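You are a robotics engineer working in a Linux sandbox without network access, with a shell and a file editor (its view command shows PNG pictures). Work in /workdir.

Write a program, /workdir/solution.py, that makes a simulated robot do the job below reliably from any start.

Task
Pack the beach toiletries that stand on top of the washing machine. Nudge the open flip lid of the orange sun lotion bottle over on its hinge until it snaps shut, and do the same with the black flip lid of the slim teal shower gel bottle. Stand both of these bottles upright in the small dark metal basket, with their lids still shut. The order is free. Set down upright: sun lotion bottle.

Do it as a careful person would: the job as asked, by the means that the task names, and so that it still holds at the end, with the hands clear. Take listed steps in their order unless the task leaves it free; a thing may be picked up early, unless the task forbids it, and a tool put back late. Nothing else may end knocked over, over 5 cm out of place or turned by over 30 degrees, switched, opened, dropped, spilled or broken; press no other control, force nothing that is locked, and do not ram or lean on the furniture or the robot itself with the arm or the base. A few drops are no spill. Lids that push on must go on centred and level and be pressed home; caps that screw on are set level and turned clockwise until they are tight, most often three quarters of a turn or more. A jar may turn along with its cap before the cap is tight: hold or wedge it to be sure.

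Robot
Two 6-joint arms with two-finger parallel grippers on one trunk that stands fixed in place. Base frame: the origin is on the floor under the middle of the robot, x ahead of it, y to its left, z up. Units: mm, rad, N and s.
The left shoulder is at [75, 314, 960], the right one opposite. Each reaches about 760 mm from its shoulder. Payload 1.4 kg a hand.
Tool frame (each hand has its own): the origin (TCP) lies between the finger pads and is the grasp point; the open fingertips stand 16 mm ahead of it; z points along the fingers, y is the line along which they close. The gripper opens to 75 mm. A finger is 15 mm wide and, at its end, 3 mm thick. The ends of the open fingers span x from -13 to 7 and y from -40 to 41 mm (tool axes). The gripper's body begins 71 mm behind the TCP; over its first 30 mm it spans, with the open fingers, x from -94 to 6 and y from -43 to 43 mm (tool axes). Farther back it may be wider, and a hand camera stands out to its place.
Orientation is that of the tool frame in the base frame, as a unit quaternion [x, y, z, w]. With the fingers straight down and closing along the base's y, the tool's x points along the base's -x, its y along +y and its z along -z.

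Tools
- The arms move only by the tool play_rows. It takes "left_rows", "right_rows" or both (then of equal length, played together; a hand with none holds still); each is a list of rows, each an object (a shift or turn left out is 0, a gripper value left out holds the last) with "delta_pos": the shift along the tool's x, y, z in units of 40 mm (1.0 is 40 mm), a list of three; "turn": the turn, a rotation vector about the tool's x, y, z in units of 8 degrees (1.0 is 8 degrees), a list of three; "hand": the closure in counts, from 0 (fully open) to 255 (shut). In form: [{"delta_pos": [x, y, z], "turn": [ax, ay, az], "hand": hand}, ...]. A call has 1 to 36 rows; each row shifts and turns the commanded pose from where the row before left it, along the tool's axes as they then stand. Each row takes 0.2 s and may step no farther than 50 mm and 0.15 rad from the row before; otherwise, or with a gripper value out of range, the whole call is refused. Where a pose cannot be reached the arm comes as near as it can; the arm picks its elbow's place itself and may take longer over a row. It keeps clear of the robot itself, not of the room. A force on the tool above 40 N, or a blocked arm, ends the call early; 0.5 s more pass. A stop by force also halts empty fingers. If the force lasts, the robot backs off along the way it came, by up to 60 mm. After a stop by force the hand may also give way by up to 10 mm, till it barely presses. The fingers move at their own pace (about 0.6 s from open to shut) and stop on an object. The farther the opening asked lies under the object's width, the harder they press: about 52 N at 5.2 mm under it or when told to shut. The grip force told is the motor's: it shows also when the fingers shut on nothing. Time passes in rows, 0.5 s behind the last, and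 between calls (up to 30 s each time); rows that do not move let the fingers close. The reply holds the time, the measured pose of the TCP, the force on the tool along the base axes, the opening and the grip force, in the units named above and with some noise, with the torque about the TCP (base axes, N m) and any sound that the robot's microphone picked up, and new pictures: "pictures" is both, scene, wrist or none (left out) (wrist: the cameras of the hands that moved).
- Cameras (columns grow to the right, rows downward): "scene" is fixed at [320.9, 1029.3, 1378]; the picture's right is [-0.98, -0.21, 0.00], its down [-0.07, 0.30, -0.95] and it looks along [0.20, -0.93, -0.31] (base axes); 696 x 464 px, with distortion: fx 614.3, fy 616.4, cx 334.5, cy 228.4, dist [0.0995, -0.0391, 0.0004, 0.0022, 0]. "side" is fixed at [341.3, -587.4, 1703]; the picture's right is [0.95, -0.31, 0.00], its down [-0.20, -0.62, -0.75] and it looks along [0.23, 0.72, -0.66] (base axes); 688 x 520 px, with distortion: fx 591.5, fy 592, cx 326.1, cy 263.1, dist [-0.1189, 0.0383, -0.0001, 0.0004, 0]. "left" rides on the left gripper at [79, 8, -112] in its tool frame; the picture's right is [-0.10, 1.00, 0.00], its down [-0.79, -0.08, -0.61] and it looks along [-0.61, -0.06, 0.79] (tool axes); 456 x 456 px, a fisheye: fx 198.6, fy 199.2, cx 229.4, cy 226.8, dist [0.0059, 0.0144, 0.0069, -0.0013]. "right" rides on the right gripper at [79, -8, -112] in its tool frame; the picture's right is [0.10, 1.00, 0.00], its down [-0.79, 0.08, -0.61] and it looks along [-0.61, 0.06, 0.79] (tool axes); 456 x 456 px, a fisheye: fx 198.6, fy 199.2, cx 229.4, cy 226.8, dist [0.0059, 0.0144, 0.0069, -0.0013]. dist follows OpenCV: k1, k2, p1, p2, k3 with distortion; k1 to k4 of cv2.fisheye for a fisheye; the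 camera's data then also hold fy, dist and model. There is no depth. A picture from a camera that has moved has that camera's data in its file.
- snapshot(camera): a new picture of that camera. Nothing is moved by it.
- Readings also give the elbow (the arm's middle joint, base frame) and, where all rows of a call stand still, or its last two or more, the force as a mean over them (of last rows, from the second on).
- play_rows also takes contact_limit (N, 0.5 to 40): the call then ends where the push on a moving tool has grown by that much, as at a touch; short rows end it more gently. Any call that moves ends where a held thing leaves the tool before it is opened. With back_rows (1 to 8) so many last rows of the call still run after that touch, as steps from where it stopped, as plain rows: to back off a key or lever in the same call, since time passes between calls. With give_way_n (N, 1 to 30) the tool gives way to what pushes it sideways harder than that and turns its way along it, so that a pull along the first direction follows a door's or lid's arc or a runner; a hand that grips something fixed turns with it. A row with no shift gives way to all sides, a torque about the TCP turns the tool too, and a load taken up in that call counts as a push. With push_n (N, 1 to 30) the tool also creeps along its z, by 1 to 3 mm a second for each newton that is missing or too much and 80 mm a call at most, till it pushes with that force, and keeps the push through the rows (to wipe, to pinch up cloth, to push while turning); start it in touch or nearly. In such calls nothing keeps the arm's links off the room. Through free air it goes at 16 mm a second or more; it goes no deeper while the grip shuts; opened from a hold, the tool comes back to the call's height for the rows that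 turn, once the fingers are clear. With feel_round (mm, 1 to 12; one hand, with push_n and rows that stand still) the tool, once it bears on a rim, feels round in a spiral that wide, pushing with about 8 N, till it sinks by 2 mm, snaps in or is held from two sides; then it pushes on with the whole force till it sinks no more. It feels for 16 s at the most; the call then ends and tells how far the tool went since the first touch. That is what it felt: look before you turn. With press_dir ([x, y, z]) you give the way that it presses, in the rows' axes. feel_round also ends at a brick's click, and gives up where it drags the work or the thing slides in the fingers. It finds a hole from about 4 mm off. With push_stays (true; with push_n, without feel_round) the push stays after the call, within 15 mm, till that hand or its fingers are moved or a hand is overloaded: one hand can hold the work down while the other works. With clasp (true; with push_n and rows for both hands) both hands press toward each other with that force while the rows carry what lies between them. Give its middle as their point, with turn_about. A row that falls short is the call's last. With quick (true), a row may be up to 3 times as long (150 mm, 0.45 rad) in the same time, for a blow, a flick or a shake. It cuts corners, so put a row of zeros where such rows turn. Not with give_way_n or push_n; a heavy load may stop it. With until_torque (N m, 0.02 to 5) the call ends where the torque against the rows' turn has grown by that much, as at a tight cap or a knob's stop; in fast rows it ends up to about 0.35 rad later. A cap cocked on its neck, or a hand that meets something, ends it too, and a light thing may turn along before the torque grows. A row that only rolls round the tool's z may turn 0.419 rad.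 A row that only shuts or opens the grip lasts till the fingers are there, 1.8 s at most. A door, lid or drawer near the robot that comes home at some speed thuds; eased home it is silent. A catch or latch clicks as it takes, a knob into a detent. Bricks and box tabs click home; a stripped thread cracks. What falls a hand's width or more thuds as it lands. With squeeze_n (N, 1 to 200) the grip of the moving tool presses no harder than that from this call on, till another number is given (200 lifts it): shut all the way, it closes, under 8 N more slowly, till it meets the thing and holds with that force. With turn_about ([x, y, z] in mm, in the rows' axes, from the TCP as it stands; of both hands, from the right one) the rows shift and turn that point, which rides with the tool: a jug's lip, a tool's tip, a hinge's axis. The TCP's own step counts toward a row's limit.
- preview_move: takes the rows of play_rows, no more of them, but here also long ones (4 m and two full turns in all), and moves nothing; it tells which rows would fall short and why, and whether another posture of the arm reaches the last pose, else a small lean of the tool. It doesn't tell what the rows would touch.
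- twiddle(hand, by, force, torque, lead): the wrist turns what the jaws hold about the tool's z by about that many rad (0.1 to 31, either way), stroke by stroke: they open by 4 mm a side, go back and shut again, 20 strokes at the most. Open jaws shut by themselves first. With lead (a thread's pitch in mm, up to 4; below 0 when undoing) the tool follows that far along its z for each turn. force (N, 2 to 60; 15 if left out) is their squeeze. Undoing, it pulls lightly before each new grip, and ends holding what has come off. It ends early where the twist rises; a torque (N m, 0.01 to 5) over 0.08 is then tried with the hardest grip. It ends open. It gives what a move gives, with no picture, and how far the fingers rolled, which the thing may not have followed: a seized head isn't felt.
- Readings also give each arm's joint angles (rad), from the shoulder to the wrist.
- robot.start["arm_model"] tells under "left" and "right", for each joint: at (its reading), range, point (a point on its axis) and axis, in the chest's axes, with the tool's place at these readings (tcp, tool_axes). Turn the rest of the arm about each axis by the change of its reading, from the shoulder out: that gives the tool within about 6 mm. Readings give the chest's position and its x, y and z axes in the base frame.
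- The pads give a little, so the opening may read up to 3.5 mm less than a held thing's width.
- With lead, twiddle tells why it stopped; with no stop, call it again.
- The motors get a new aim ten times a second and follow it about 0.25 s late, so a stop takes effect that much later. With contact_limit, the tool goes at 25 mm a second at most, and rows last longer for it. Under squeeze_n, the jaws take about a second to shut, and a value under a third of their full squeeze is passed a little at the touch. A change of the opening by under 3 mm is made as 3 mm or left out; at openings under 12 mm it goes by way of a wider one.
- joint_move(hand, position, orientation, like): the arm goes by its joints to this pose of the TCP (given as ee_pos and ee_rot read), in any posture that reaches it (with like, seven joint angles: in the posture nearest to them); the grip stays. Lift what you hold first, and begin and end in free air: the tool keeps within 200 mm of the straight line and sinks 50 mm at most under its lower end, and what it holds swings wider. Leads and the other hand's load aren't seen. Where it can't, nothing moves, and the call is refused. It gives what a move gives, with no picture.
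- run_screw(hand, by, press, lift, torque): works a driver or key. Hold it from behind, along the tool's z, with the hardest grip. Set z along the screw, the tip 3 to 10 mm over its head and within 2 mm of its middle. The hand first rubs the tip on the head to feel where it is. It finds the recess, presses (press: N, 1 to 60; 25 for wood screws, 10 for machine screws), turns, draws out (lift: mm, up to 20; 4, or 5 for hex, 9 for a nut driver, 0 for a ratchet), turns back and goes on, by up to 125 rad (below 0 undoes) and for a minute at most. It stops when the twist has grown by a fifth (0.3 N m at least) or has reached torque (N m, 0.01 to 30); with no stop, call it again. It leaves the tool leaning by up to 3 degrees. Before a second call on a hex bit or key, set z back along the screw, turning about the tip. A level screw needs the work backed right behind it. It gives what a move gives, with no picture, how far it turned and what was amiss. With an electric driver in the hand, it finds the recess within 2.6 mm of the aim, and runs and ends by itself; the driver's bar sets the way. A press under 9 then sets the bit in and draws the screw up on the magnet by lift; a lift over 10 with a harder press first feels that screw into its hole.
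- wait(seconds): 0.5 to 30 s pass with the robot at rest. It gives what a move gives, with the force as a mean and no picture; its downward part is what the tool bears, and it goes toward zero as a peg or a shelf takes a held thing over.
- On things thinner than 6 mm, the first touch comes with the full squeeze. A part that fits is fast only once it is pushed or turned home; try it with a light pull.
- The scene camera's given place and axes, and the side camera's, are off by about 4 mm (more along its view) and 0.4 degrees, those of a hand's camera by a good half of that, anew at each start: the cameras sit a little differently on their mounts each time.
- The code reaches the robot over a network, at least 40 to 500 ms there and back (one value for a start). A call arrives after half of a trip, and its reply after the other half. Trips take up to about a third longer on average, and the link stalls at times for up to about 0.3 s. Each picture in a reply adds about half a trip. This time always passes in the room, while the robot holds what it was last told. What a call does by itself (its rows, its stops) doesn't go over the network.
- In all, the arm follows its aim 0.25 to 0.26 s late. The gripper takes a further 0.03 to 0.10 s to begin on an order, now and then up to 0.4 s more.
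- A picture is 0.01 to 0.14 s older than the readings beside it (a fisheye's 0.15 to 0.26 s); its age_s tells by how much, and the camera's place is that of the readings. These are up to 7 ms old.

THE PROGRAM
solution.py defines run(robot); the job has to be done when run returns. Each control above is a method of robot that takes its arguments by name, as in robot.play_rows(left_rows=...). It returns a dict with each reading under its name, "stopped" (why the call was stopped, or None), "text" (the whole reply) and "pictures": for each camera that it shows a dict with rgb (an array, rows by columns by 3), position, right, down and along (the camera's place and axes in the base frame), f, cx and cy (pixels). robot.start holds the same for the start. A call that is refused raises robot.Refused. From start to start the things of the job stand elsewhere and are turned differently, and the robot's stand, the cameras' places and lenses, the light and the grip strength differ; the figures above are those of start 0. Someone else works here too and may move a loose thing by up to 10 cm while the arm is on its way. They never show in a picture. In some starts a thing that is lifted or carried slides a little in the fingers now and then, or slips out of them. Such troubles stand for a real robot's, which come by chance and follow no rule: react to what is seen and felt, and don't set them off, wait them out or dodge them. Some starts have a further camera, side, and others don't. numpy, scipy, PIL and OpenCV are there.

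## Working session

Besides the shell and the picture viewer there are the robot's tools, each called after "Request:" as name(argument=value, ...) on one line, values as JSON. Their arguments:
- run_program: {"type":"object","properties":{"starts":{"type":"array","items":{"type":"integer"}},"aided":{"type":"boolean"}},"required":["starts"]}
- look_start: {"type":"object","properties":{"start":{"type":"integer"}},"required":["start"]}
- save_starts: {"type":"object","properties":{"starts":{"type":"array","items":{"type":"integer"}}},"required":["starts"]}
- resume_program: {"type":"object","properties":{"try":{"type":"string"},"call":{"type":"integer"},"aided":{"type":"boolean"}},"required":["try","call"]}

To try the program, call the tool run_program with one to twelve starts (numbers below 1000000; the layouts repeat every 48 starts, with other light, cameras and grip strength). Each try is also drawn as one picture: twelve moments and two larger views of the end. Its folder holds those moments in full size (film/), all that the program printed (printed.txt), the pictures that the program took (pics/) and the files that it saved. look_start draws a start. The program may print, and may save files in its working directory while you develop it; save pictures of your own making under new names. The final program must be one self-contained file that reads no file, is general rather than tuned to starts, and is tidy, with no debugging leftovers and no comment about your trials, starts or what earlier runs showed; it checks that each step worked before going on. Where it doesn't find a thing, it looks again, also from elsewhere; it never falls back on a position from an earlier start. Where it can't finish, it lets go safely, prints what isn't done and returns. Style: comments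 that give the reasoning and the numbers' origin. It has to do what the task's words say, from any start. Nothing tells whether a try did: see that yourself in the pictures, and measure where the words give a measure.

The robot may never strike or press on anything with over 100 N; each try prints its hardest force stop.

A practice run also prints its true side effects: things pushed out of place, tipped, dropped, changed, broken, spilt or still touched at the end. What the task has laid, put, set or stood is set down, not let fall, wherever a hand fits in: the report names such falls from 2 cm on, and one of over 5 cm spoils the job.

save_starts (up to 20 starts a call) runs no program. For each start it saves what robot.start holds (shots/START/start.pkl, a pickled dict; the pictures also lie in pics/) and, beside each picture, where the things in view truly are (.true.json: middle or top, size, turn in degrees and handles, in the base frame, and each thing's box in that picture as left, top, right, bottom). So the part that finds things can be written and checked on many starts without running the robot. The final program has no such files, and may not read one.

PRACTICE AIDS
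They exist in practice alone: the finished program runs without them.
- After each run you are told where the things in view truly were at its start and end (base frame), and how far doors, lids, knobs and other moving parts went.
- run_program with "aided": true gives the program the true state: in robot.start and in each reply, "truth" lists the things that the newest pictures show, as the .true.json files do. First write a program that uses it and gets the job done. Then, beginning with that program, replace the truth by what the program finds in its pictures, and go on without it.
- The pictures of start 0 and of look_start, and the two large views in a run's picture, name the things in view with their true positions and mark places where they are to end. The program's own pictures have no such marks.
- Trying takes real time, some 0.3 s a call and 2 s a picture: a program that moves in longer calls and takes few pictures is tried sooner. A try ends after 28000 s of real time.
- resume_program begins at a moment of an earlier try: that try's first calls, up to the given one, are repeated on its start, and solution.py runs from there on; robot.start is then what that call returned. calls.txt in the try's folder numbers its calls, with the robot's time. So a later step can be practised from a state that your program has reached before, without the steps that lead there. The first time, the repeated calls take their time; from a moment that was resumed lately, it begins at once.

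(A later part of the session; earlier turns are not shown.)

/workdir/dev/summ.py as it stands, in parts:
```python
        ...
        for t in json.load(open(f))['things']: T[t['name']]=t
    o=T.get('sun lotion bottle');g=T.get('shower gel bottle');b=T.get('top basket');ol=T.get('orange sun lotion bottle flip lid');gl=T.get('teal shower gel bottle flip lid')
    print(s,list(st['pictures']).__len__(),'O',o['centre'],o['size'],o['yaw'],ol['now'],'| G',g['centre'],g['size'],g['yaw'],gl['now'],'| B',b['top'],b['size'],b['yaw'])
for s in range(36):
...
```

View /workdir/dev/m1.png

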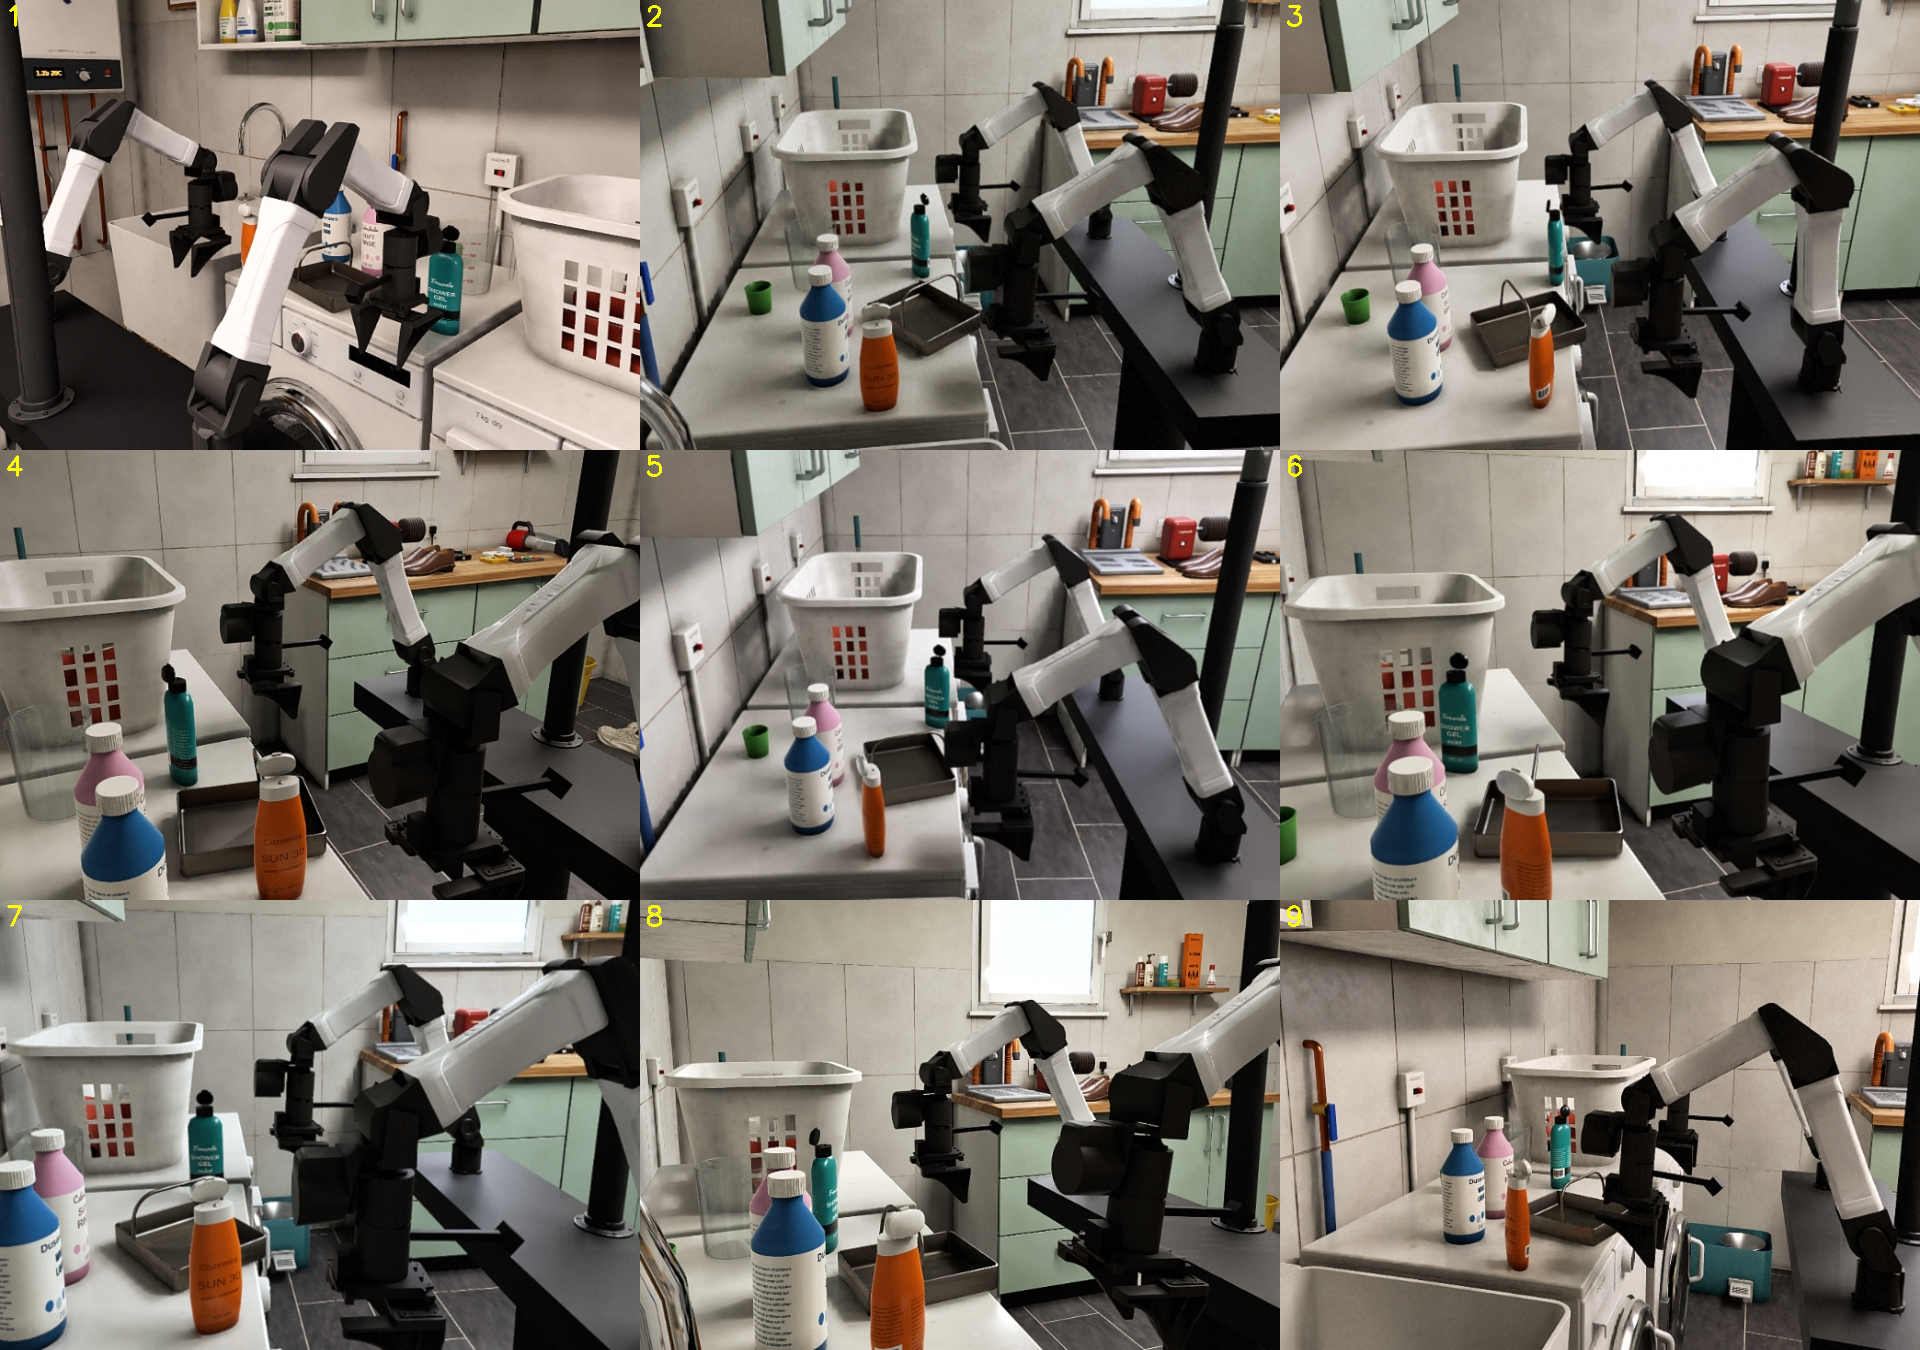

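View /workdir/dev/m2.png

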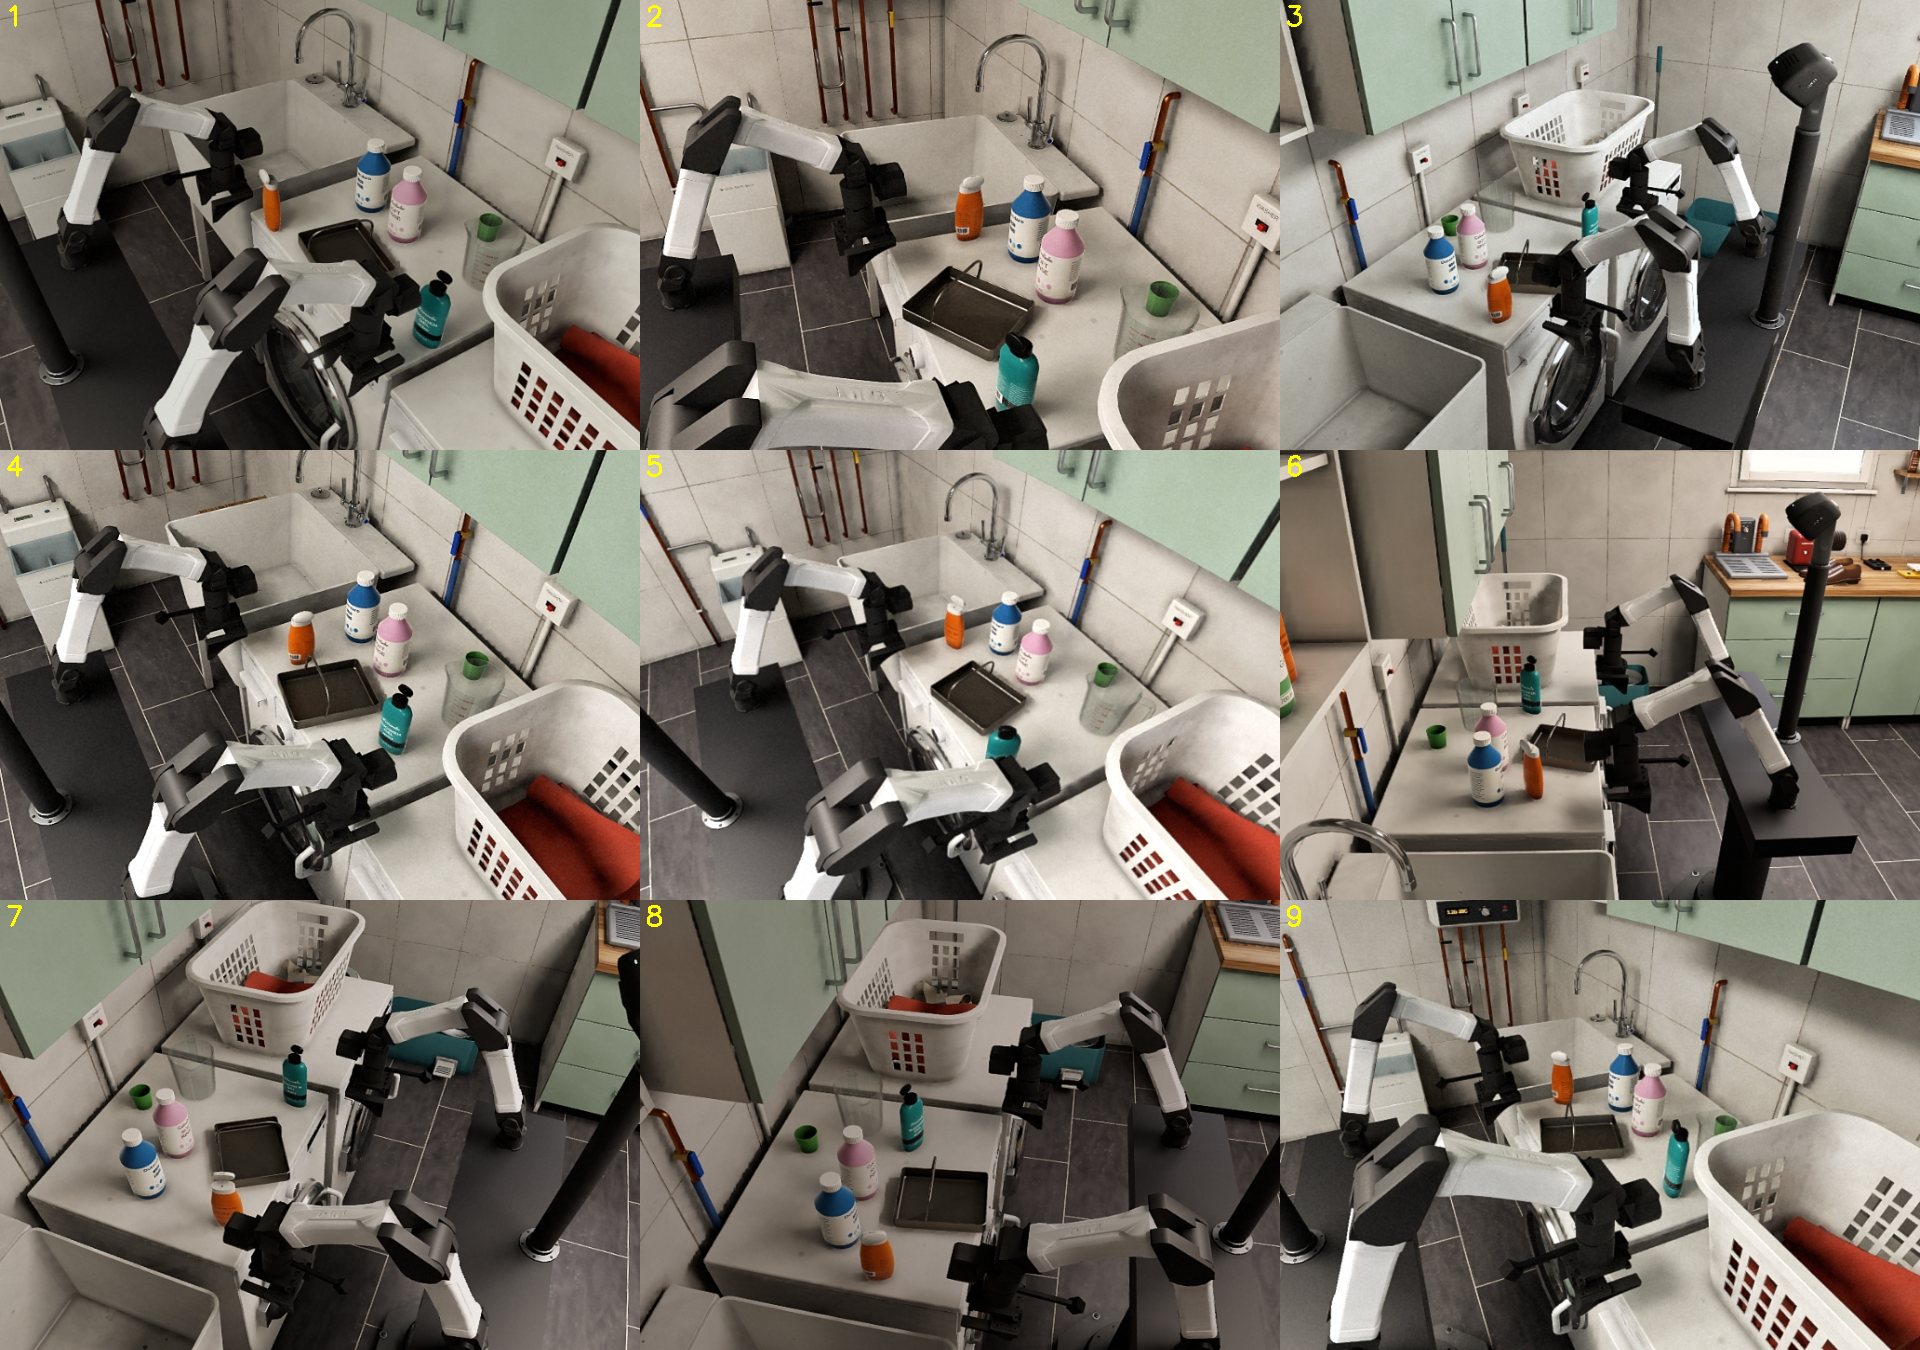

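```bash
cd /workdir; cat > dev/common.py <<'E'
import pickle,json,glob,numpy as np,cv2
def load(s):
    st=pickle.load(open(f'/workdir/shots/{s}/start.pkl','rb'))
    T={}
    for f in glob.glob(f'/workdir/shots/{s}/pics/*.true.json'):
        for t in json.load(open(f))['things']: T[t['name']]=t
    return st,T
def proj(c,P):
    P=np.asarray(P,float); R=np.array([c['right'],c['down'],c['along']]); q=(P-np.array(c['position']))@R.T
    d=c['dist']
    if c['model']=='fisheye':
        r=np.hypot(q[...,0],q[...,1])+1e-9; th=np.arctan2(r,q[...,2]); t2=th*th
        td=th*(1+t2*(d[0]+t2*(d[1]+t2*(d[2]+t2*d[3]))))
        return np.stack([c['cx']+c['f']*td*q[...,0]/r,c['cy']+c['fy']*td*q[...,1]/r],-1)
    x=q[...,0]/q[...,2];y=q[...,1]/q[...,2];r2=x*x+y*y
    k=1+r2*(d[0]+r2*(d[1]+r2*d[4]))
    return np.stack([c['cx']+c['f']*(x*k+2*d[2]*x*y+d[3]*(r2+2*x*x)),c['cy']+c['fy']*(y*k+d[2]*(r2+2*y*y)+2*d[3]*x*y)],-1)
def crop(c,P,half_mm,size=300):
    P=np.array(P,float); u=proj(c,P); s=half_mm*c['f']/np.linalg.norm(P-np.array(c['position']))
    k=size/2/s
    M=np.array([[k,0,size/2-k*u[0]],[0,k,size/2-k*u[1]]])
    return cv2.warpAffine(np.ascontiguousarray(c['rgb'][:,:,::-1]),M,(size,size),flags=cv2.INTER_CUBIC),M
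def tile(ims,n):
    ims=list(ims)
    while len(ims)%n: ims.append(ims[0]*0)
    return np.vstack([np.hstack(ims[i:i+n]) for i in range(0,len(ims),n)])
E
cat > dev/z1.py <<'E'
from common import *
ims=[]
for s in [4,6,7,8,12,13,19,21,29,32,35,28]:
    st,T=load(s)
    for n,dz in(('sun lotion bottle',30),('shower gel bottle',30)):
        t=T[n]; P=np.array(t['centre'])+[0,0,dz]
        im,_=crop(st['pictures']['scene'],P,110,300); cv2.putText(im,f"{s} {t['yaw']}",(5,20),0,0.6,(0,255,255),1); ims.append(im)
cv2.imwrite('m1.png',tile(ims,6))
ims=[]
for s in [0,2,4,5,7,8,9,10,11,12,13,14]:
    st,T=load(s)
    for cam in('scene','side'):
        t=T['top basket']; P=np.array(t['top'])+[0,0,30]
        im,_=crop(st['pictures'][cam],P,140,300); cv2.putText(im,f"{s} {t['yaw']}",(5,20),0,0.6,(0,255,255),1); ims.append(im)
cv2.imwrite('m2.png',tile(ims,6))
E
cd dev; python3 z1.py
```

```text
(no output)
```

View /workdir/dev/m1.png

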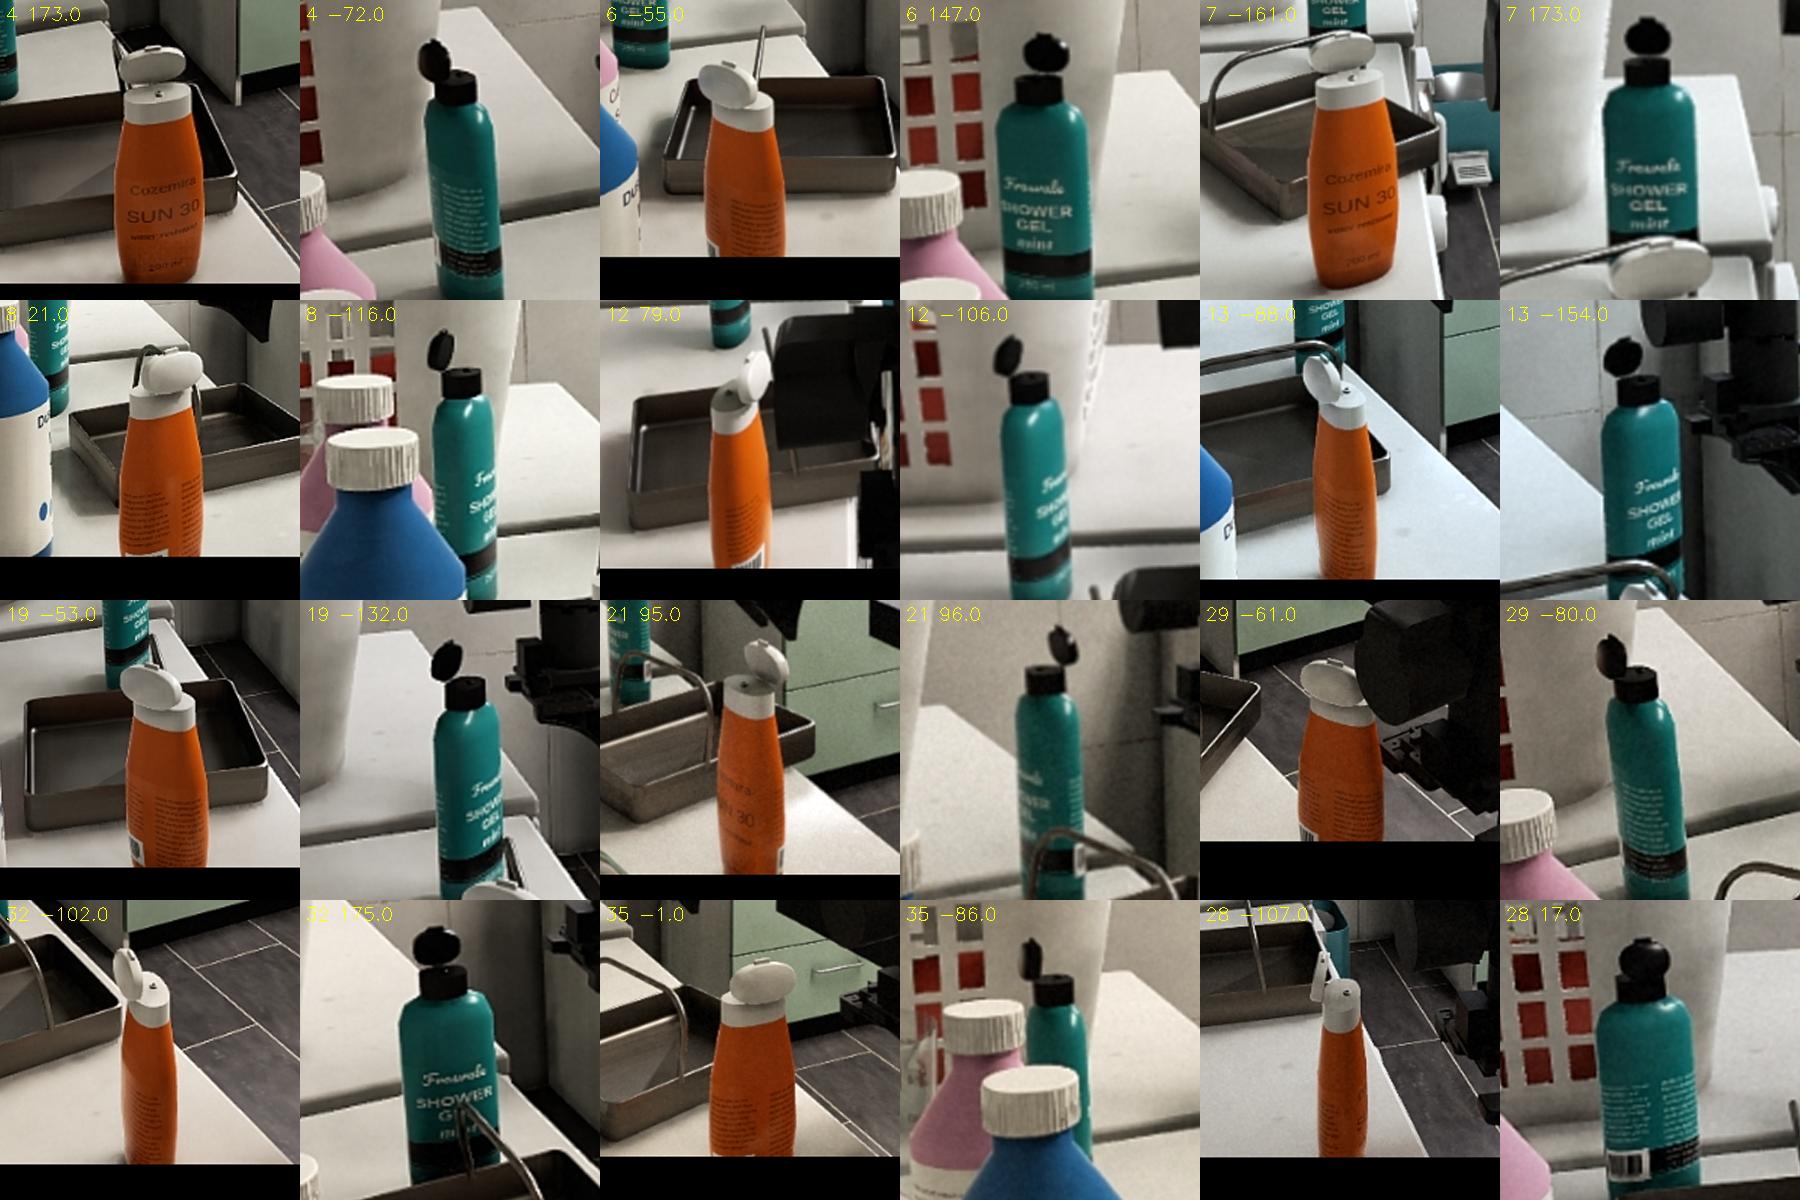

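View /workdir/dev/m2.png

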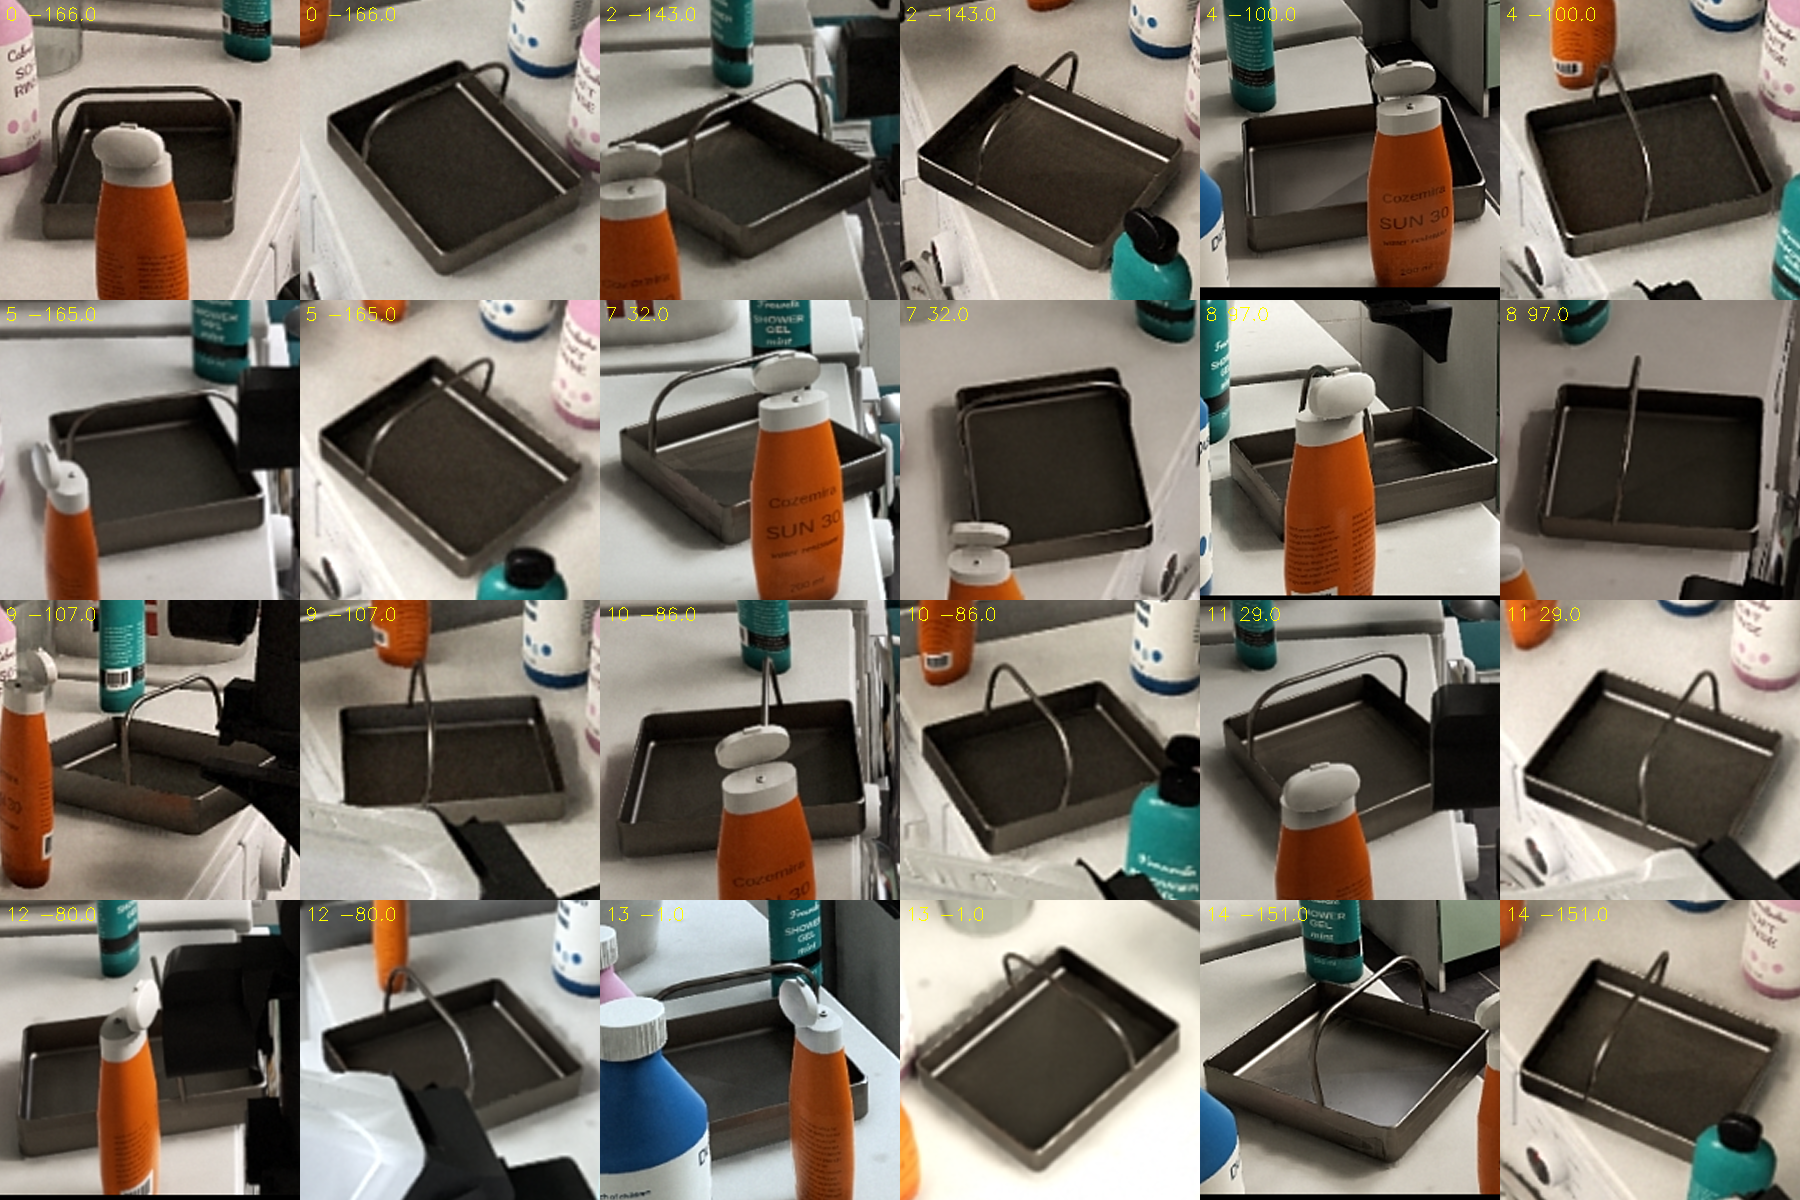

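```bash
cd /workdir; cat > dev/lib0.py <<'E'
import numpy as np, cv2, time, pickle, os
from scipy.spatial.transform import Rotation as Rot

def unit(v):
    v=np.asarray(v,float); return v/np.linalg.norm(v)
def pose(R,p):
    T=np.eye(4); T[:3,:3]=R; T[:3,3]=p; return T
def rv(v): return Rot.from_rotvec(v).as_matrix()
def logr(R): return Rot.from_matrix(R).as_rotvec()
DOWN=np.diag([-1.,1.,-1.])
def aim(yaw,pitch,roll=0):
    "fingers point along azimuth yaw, pitch deg below level"
    return rv([0,0,np.radians(yaw)])@rv([0,-np.radians(90-pitch),0])@DOWN@rv([0,0,np.radians(roll)])
J=[0,1,3,4,5,6]
class Arm:
    def __init__(s,robot,name):
        s.robot=robot; s.name=name; st=robot.start
        m=st['arm_model'][name]
        s.at=np.array(m['at'])[J]; s.axis=np.array([unit(m['axis'][j]) for j in J])
        s.point=np.array(m['point'])[J]+[0,0,960.]; s.range=np.array(m['range'])[J]
        U,_,V=np.linalg.svd(np.array(m['tool_axes']).T)
        s.home=pose(U@V,np.array(m['tcp'])+[0,0,960.])
        s.read(st); s.cmd=s.T.copy()
    def read(s,r):
        s.T=pose(Rot.from_quat(r[s.name+'_ee_rot']).as_matrix(),r[s.name+'_ee_pos'])
        s.q=np.array(r[s.name+'_joint angles'])[J]; s.F=np.array(r[s.name+'_contact_force']); s.last=r
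    def fk(s,q):
        T=np.eye(4); ax=[];pt=[]
        for a,p,d in zip(s.axis,s.point,q-s.at):
            ax.append(T[:3,:3]@a); pt.append(T[:3,:3]@p+T[:3,3])
            R=rv(a*d); T=T@pose(R,p-R@p)
        return T@s.home,np.array(ax),np.array(pt)
    def ik(s,G,q=None):
        q=(s.q if q is None else q).copy()
        for i in range(60):
            T,ax,pt=s.fk(q)
            e=np.r_[G[:3,3]-T[:3,3],200*logr(G[:3,:3]@T[:3,:3].T)]
            if np.linalg.norm(e)<0.1: break
            Jm=np.vstack([np.cross(ax,T[:3,3]-pt).T,200*ax.T])
            d=np.linalg.solve(Jm.T@Jm+100*np.eye(6),Jm.T@e)
            d*=min(1,0.4/np.abs(d).max())
            q=np.clip(q+d,s.range[:,0],s.range[:,1])
        return q,np.linalg.norm(e)
    def rows(s,goals,step=30,turn=0.1,hand=None):
        out=[];C=s.cmd.copy()
        for G in goals:
            w=logr(C[:3,:3].T@G[:3,:3]); d=G[:3,3]-C[:3,3]
            n=max(1,int(np.ceil(max(np.linalg.norm(d)/step,np.linalg.norm(w)/turn))))
            for i in range(n):
                row={'delta_pos':(C[:3,:3].T@d/n/40).tolist(),'turn':(w/n/np.radians(8)).tolist()}
                if hand is not None: row['hand']=hand
                out.append(row); C=pose(C[:3,:3]@rv(w/n),C[:3,3]+d/n)
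        return out,C
    def go(s,*goals,step=30,turn=0.1,hand=None,**kw):
        rows,C=s.rows(goals,step,turn,hand)
        for i in range(0,len(rows),36):
            r=s.robot.play_rows(**{s.name+'_rows':rows[i:i+36]},**kw)
            s.read(r)
            if r['stopped']: print('STOP',r['stopped']); break
        s.cmd=C
        return r
    def rep(s,tag=''):
        print(tag,s.name,'cmd',s.cmd[:3,3].round(1),'err',(s.T[:3,3]-s.cmd[:3,3]).round(1),np.degrees(logr(s.T[:3,:3]@s.cmd[:3,:3].T)).round(1),'F',s.F,'q',s.q,'t',s.last['time'])
E
cat > dev/e1.py <<'E'
def run(robot):
    L=Arm(robot,'left');R=Arm(robot,'right')
    print(os.getcwd(),os.listdir('.'))
    print(robot.start.keys())
    for i in range(2):
        L.go(L.cmd); L.rep('zero')
    print(L.last['text']); print(L.last.keys())
    for A,y in((L,300),(R,-300)):
        A.go(pose(A.cmd[:3,:3],[330,y,1000])); A.rep('up')
        A.go(pose(aim(0,30),[380,y,1080])); A.rep('fwd')
        for i in range(2):
            A.go(A.cmd); A.rep('zero')
        print('fk',A.fk(A.q)[0][:3,3]-A.T[:3,3], np.degrees(logr(A.fk(A.q)[0][:3,:3]@A.T[:3,:3].T)))
    r=robot.snapshot(camera='scene'); print(r['text'],r.keys())
    robot.snapshot(camera='side');robot.snapshot(camera='left');r=robot.snapshot(camera='right')
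    print(r['text'])
    p=L.cmd[:3,3].copy()
    for d in [(0,0,2),(0,0,4),(0,0,6),(0,0,10),(0,0,20),(0,0,18),(0,0,16),(0,0,14),(0,0,10),(0,0,0),(0,2,0),(0,4,0),(0,6,0),(0,10,0),(0,8,0),(0,6,0),(0,4,0),(0,0,0),(2,0,0),(4,0,0),(6,0,0),(10,0,0),(8,0,0),(6,0,0),(4,0,0),(0,0,0)]:
        L.go(pose(aim(0,30),p+d)); L.rep(str(d))
    L.go(pose(aim(0,30),[560,300,1120]),hand=255,pictures='both'); L.rep('far')
    print(L.last['text'])
    print(robot.preview_move(left_rows=L.rows([pose(aim(0,30),[800,300,1120])])[0])['text'])
    L.go(pose(aim(0,30,90),[560,300,1160]),pictures='both'); L.rep('far')
    r=robot.wait(seconds=1); print(r['text'])
E
cat dev/lib0.py dev/e1.py > solution.py
```

```text
(no output)
```

Request:
run_program(starts=[4], aided=true)

```text
start 4: the program ran to its end; ended at 57 s after 44 calls; force stops 0; side effects: none; picture: runs/003_start4/film.png
truly, at the start (base frame, mm): orange sun lotion bottle flip lid middle [597.0, 161.0, 1016.0], turned to 80.0 degrees (shut 0.0, open 150.0); teal shower gel bottle flip lid middle [664.0, -152.0, 1036.0], turned to 80.0 degrees (shut 0.0, open 150.0); sun lotion bottle middle [599.0, 175.0, 926.0], turned 173.0 degrees; top basket top [596.0, 35.0, 854.0], turned -100.0 degrees; shower gel bottle middle [650.0, -156.0, 936.0], turned -72.0 degrees; washing machine start button middle [494.0, -225.0, 760.0], slid to -0.0 (shut 0.0, open 2.0); tumble dryer water tank middle [548.0, -412.0, 768.0], slid to 0.0 (shut 0.0, open 200.0); washing machine soap drawer middle [577.0, 216.0, 770.0], slid to 0.0 (shut 0.0, open 200.0); washing machine power button middle [494.0, -120.0, 760.0], slid to -0.0 (shut 0.0, open 2.0); washing machine program dial middle [486.0, 35.0, 776.0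], turned to 0.0 degrees (shut 0.0, open 315.0); tumble dryer program dial middle [466.0, -595.0, 776.0], turned to 0.0 degrees (shut 0.0, open 315.0); wire basket middle [596.0, 35.0, 902.0], turned -100.0 degrees; laundry liquid bottle middle [780.0, 200.0, 950.0], turned -90.0 degrees; laundry liquid bottle cap middle [780.0, 200.0, 1043.0], turned -90.0 degrees; t-shirt middle [767.0, -554.0, 880.0], its own corners [[713.0, -399.0, 858.0], [829.0, -392.0, 855.0], [685.0, -499.0, 856.0], [851.0, -496.0, 861.0]], 26% lying open
truly, at the end (base frame, mm): orange sun lotion bottle flip lid middle [597.0, 161.0, 1016.0], turned to 80.0 degrees (shut 0.0, open 150.0); teal shower gel bottle flip lid middle [664.0, -152.0, 1036.0], turned to 80.0 degrees (shut 0.0, open 150.0); sun lotion bottle middle [599.0, 175.0, 926.0], turned 173.0 degrees; top basket top [596.0, 35.0, 854.0], turned -100.0 degrees; shower gel bottle middle [650.0, -156.0, 936.0], turned -72.0 degrees; laundry liquid bottle cap middle [780.0, 200.0, 1043.0], turned -90.0 degrees; laundry liquid bottle middle [780.0, 200.0, 950.0], turned -90.0 degrees; fabric conditioner bottle cap middle [780.0, 60.0, 1043.0], turned -90.0 degrees; washing machine start button middle [494.0, -225.0, 760.0], slid to -0.0 (shut 0.0, open 2.0); tumble dryer water tank middle [548.0, -412.0, 768.0], slid to 0.0 (shut 0.0, open 200.0); washing machine power button middle [494.0, -120.0, 760.0], slid to -0.0 (shut 0.0, open 2.0); fabric conditioner bottle middle [780.0, 60.0, 950.0], turned -90.0 degrees; washing machine soap drawer middle [577.0, 216.0, 770.0], slid to 0.0 (shut 0.0, open 200.0); wire basket middle [596.0, 35.0, 902.0], turned -100.0 degrees; tumble dryer program dial middle [466.0, -595.0, 776.0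], turned to 0.0 degrees (shut 0.0, open 315.0)
truly, parts that move: orange sun lotion bottle flip lid turns from 0 (shut) to 150 (open) degrees: 80 at the start, 80 to 80 on the way, 80 at the end; teal shower gel bottle flip lid turns from 0 (shut) to 150 (open) degrees: 80 at the start, 80 to 80 on the way, 80 at the end; washing machine start button slides from 0 (shut) to 2 (open) mm: -0 at the start, -0 to -0 on the way, -0 at the end; tumble dryer water tank slides from 0 (shut) to 200 (open) mm: 0 at the start, 0 to 0 on the way, 0 at the end; washing machine soap drawer slides from 0 (shut) to 200 (open) mm: 0 at the start, 0 to 0 on the way, 0 at the end; washing machine power button slides from 0 (shut) to 2 (open) mm: -0 at the start, -0 to -0 on the way, -0 at the end; washing machine program dial turns from 0 (shut) to 315 (open) degrees: 0 at the start, 0 to 0 on the way, 0 at the end; tumble dryer program dial turns from 0 (shut) to 315 (open) degrees: 0 at the start, 0 to 0 on the way, 0 at the end
r [-0.2 -0.6 -3. ] [-0.   0.7 -0.4] F [1.4 1.1 0. ] q [-2.000e-03 -4.990e-01  2.128e+00  4.780e-01  1.562e+00 -5.000e-03] t 44.8
(4, 0, 0) left cmd [ 384.  300. 1080.] err [ 0.6 -0.7 -0.3] [-0.   0.3 -0.4] F [3.4 0.6 4.2] q [-2.000e-03 -5.080e-01  2.128e+00  4.780e-01  1.564e+00 -5.000e-03] t 45.9
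(0, 0, 0) left cmd [ 380.  300. 1080.] err [ 2.1 -0.5  2.6] [-0.  -0.4 -0.4] F [ 2.2 -0.1  2.5] q [-2.000e-03 -5.250e-01  2.133e+00  4.800e-01  1.564e+00 -3.000e-03] t 47.0
far left cmd [ 560.  300. 1120.] err [ 0.4 -0.2 -0.4] [ 0.2 -0.3 -0. ] F [-8.6 -1.1 -6.2] q [ 0.002  0.183  1.398  0.51   1.574 -0.002] t 49.3
time: 49.3
left_ee_pos: [560.4, 299.8, 1119.6]
left_ee_rot: [0.001, 0.865, 0.001, 0.502]
left_contact_force: [-8.6, -1.1, -6.2]
left_wrist_torque: [0.01, -0.13, 0.01]
left_gripper_width: 0.0
left_grasp_force: 35.6
left_joint angles: [0.002, 0.183, 0.0, 1.398, 0.51, 1.574, -0.002]
left_elbow: [128.1, 300.0, 1220.0]
right_ee_pos: [380.5, -299.4, 1079.3]
right_ee_rot: [0.001, 0.868, 0.0, 0.496]
right_contact_force: [0.5, -0.6, 1.8]
right_wrist_torque: [-0.01, 0.08, -0.01]
right_gripper_width: 75.0
right_grasp_force: 0.1
right_joint angles: [0.003, -0.522, 0.0, 2.131, 0.494, 1.574, 0.002]
right_elbow: [-51.1, -299.8, 1189.0]
left joints allow a turn about the tool's z of: [2.094, -2.094]
chest position: [0.0, 0.1, 959.8]
chest axes: [[1.0, 0.0, 0.0], [0.0, 1.0, 0.0], [0.0, 0.0, 1.0]]
left hand would fall short: row 4, 5, 6, 7, 8 (row 4: the arm is stretched; short by 8.0 mm and 0.0 rad; no clear posture reaches the last pose from here)
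far left cmd [ 560.  300. 1160.] err [ 4.4  0.1 -2.6] [-0.5  0.7  0.2] F [ 4.4 -0.5  3.2] q [ 0.12   0.134  1.442  0.534  1.672 -1.501] t 54.1
time: 56.4
left_ee_pos: [564.3, 300.1, 1157.3]
left_ee_rot: [0.612, 0.617, 0.347, 0.352]
left_contact_force: [4.0, 0.3, 3.2]
left_mean force: [4.04, -0.04, 2.51]
left_wrist_torque: [-0.02, 0.03, -0.03]
left_gripper_width: 0.0
left_grasp_force: 36.5
left_joint angles: [0.12, 0.134, 0.0, 1.442, 0.534, 1.672, -1.501]
left_elbow: [115.0, 293.0, 1222.0]
right_ee_pos: [380.4, -299.2, 1079.0]
right_ee_rot: [0.0, 0.868, 0.0, 0.496]
right_contact_force: [2.2, 0.2, 1.9]
right_mean force: [0.75, -0.15, 1.13]
right_wrist_torque: [0.03, 0.05, -0.04]
right_gripper_width: 75.0
right_grasp_force: 0.0
right_joint angles: [0.003, -0.522, 0.0, 2.133, 0.494, 1.574, 0.002]
right_elbow: [-52.0, -300.1, 1189.0]
chest position: [0.0, 0.1, 959.8]
chest axes: [[1.0, 0.0, 0.0], [0.0, 1.0, 0.0], [0.0, 0.0, 1.0]]
```

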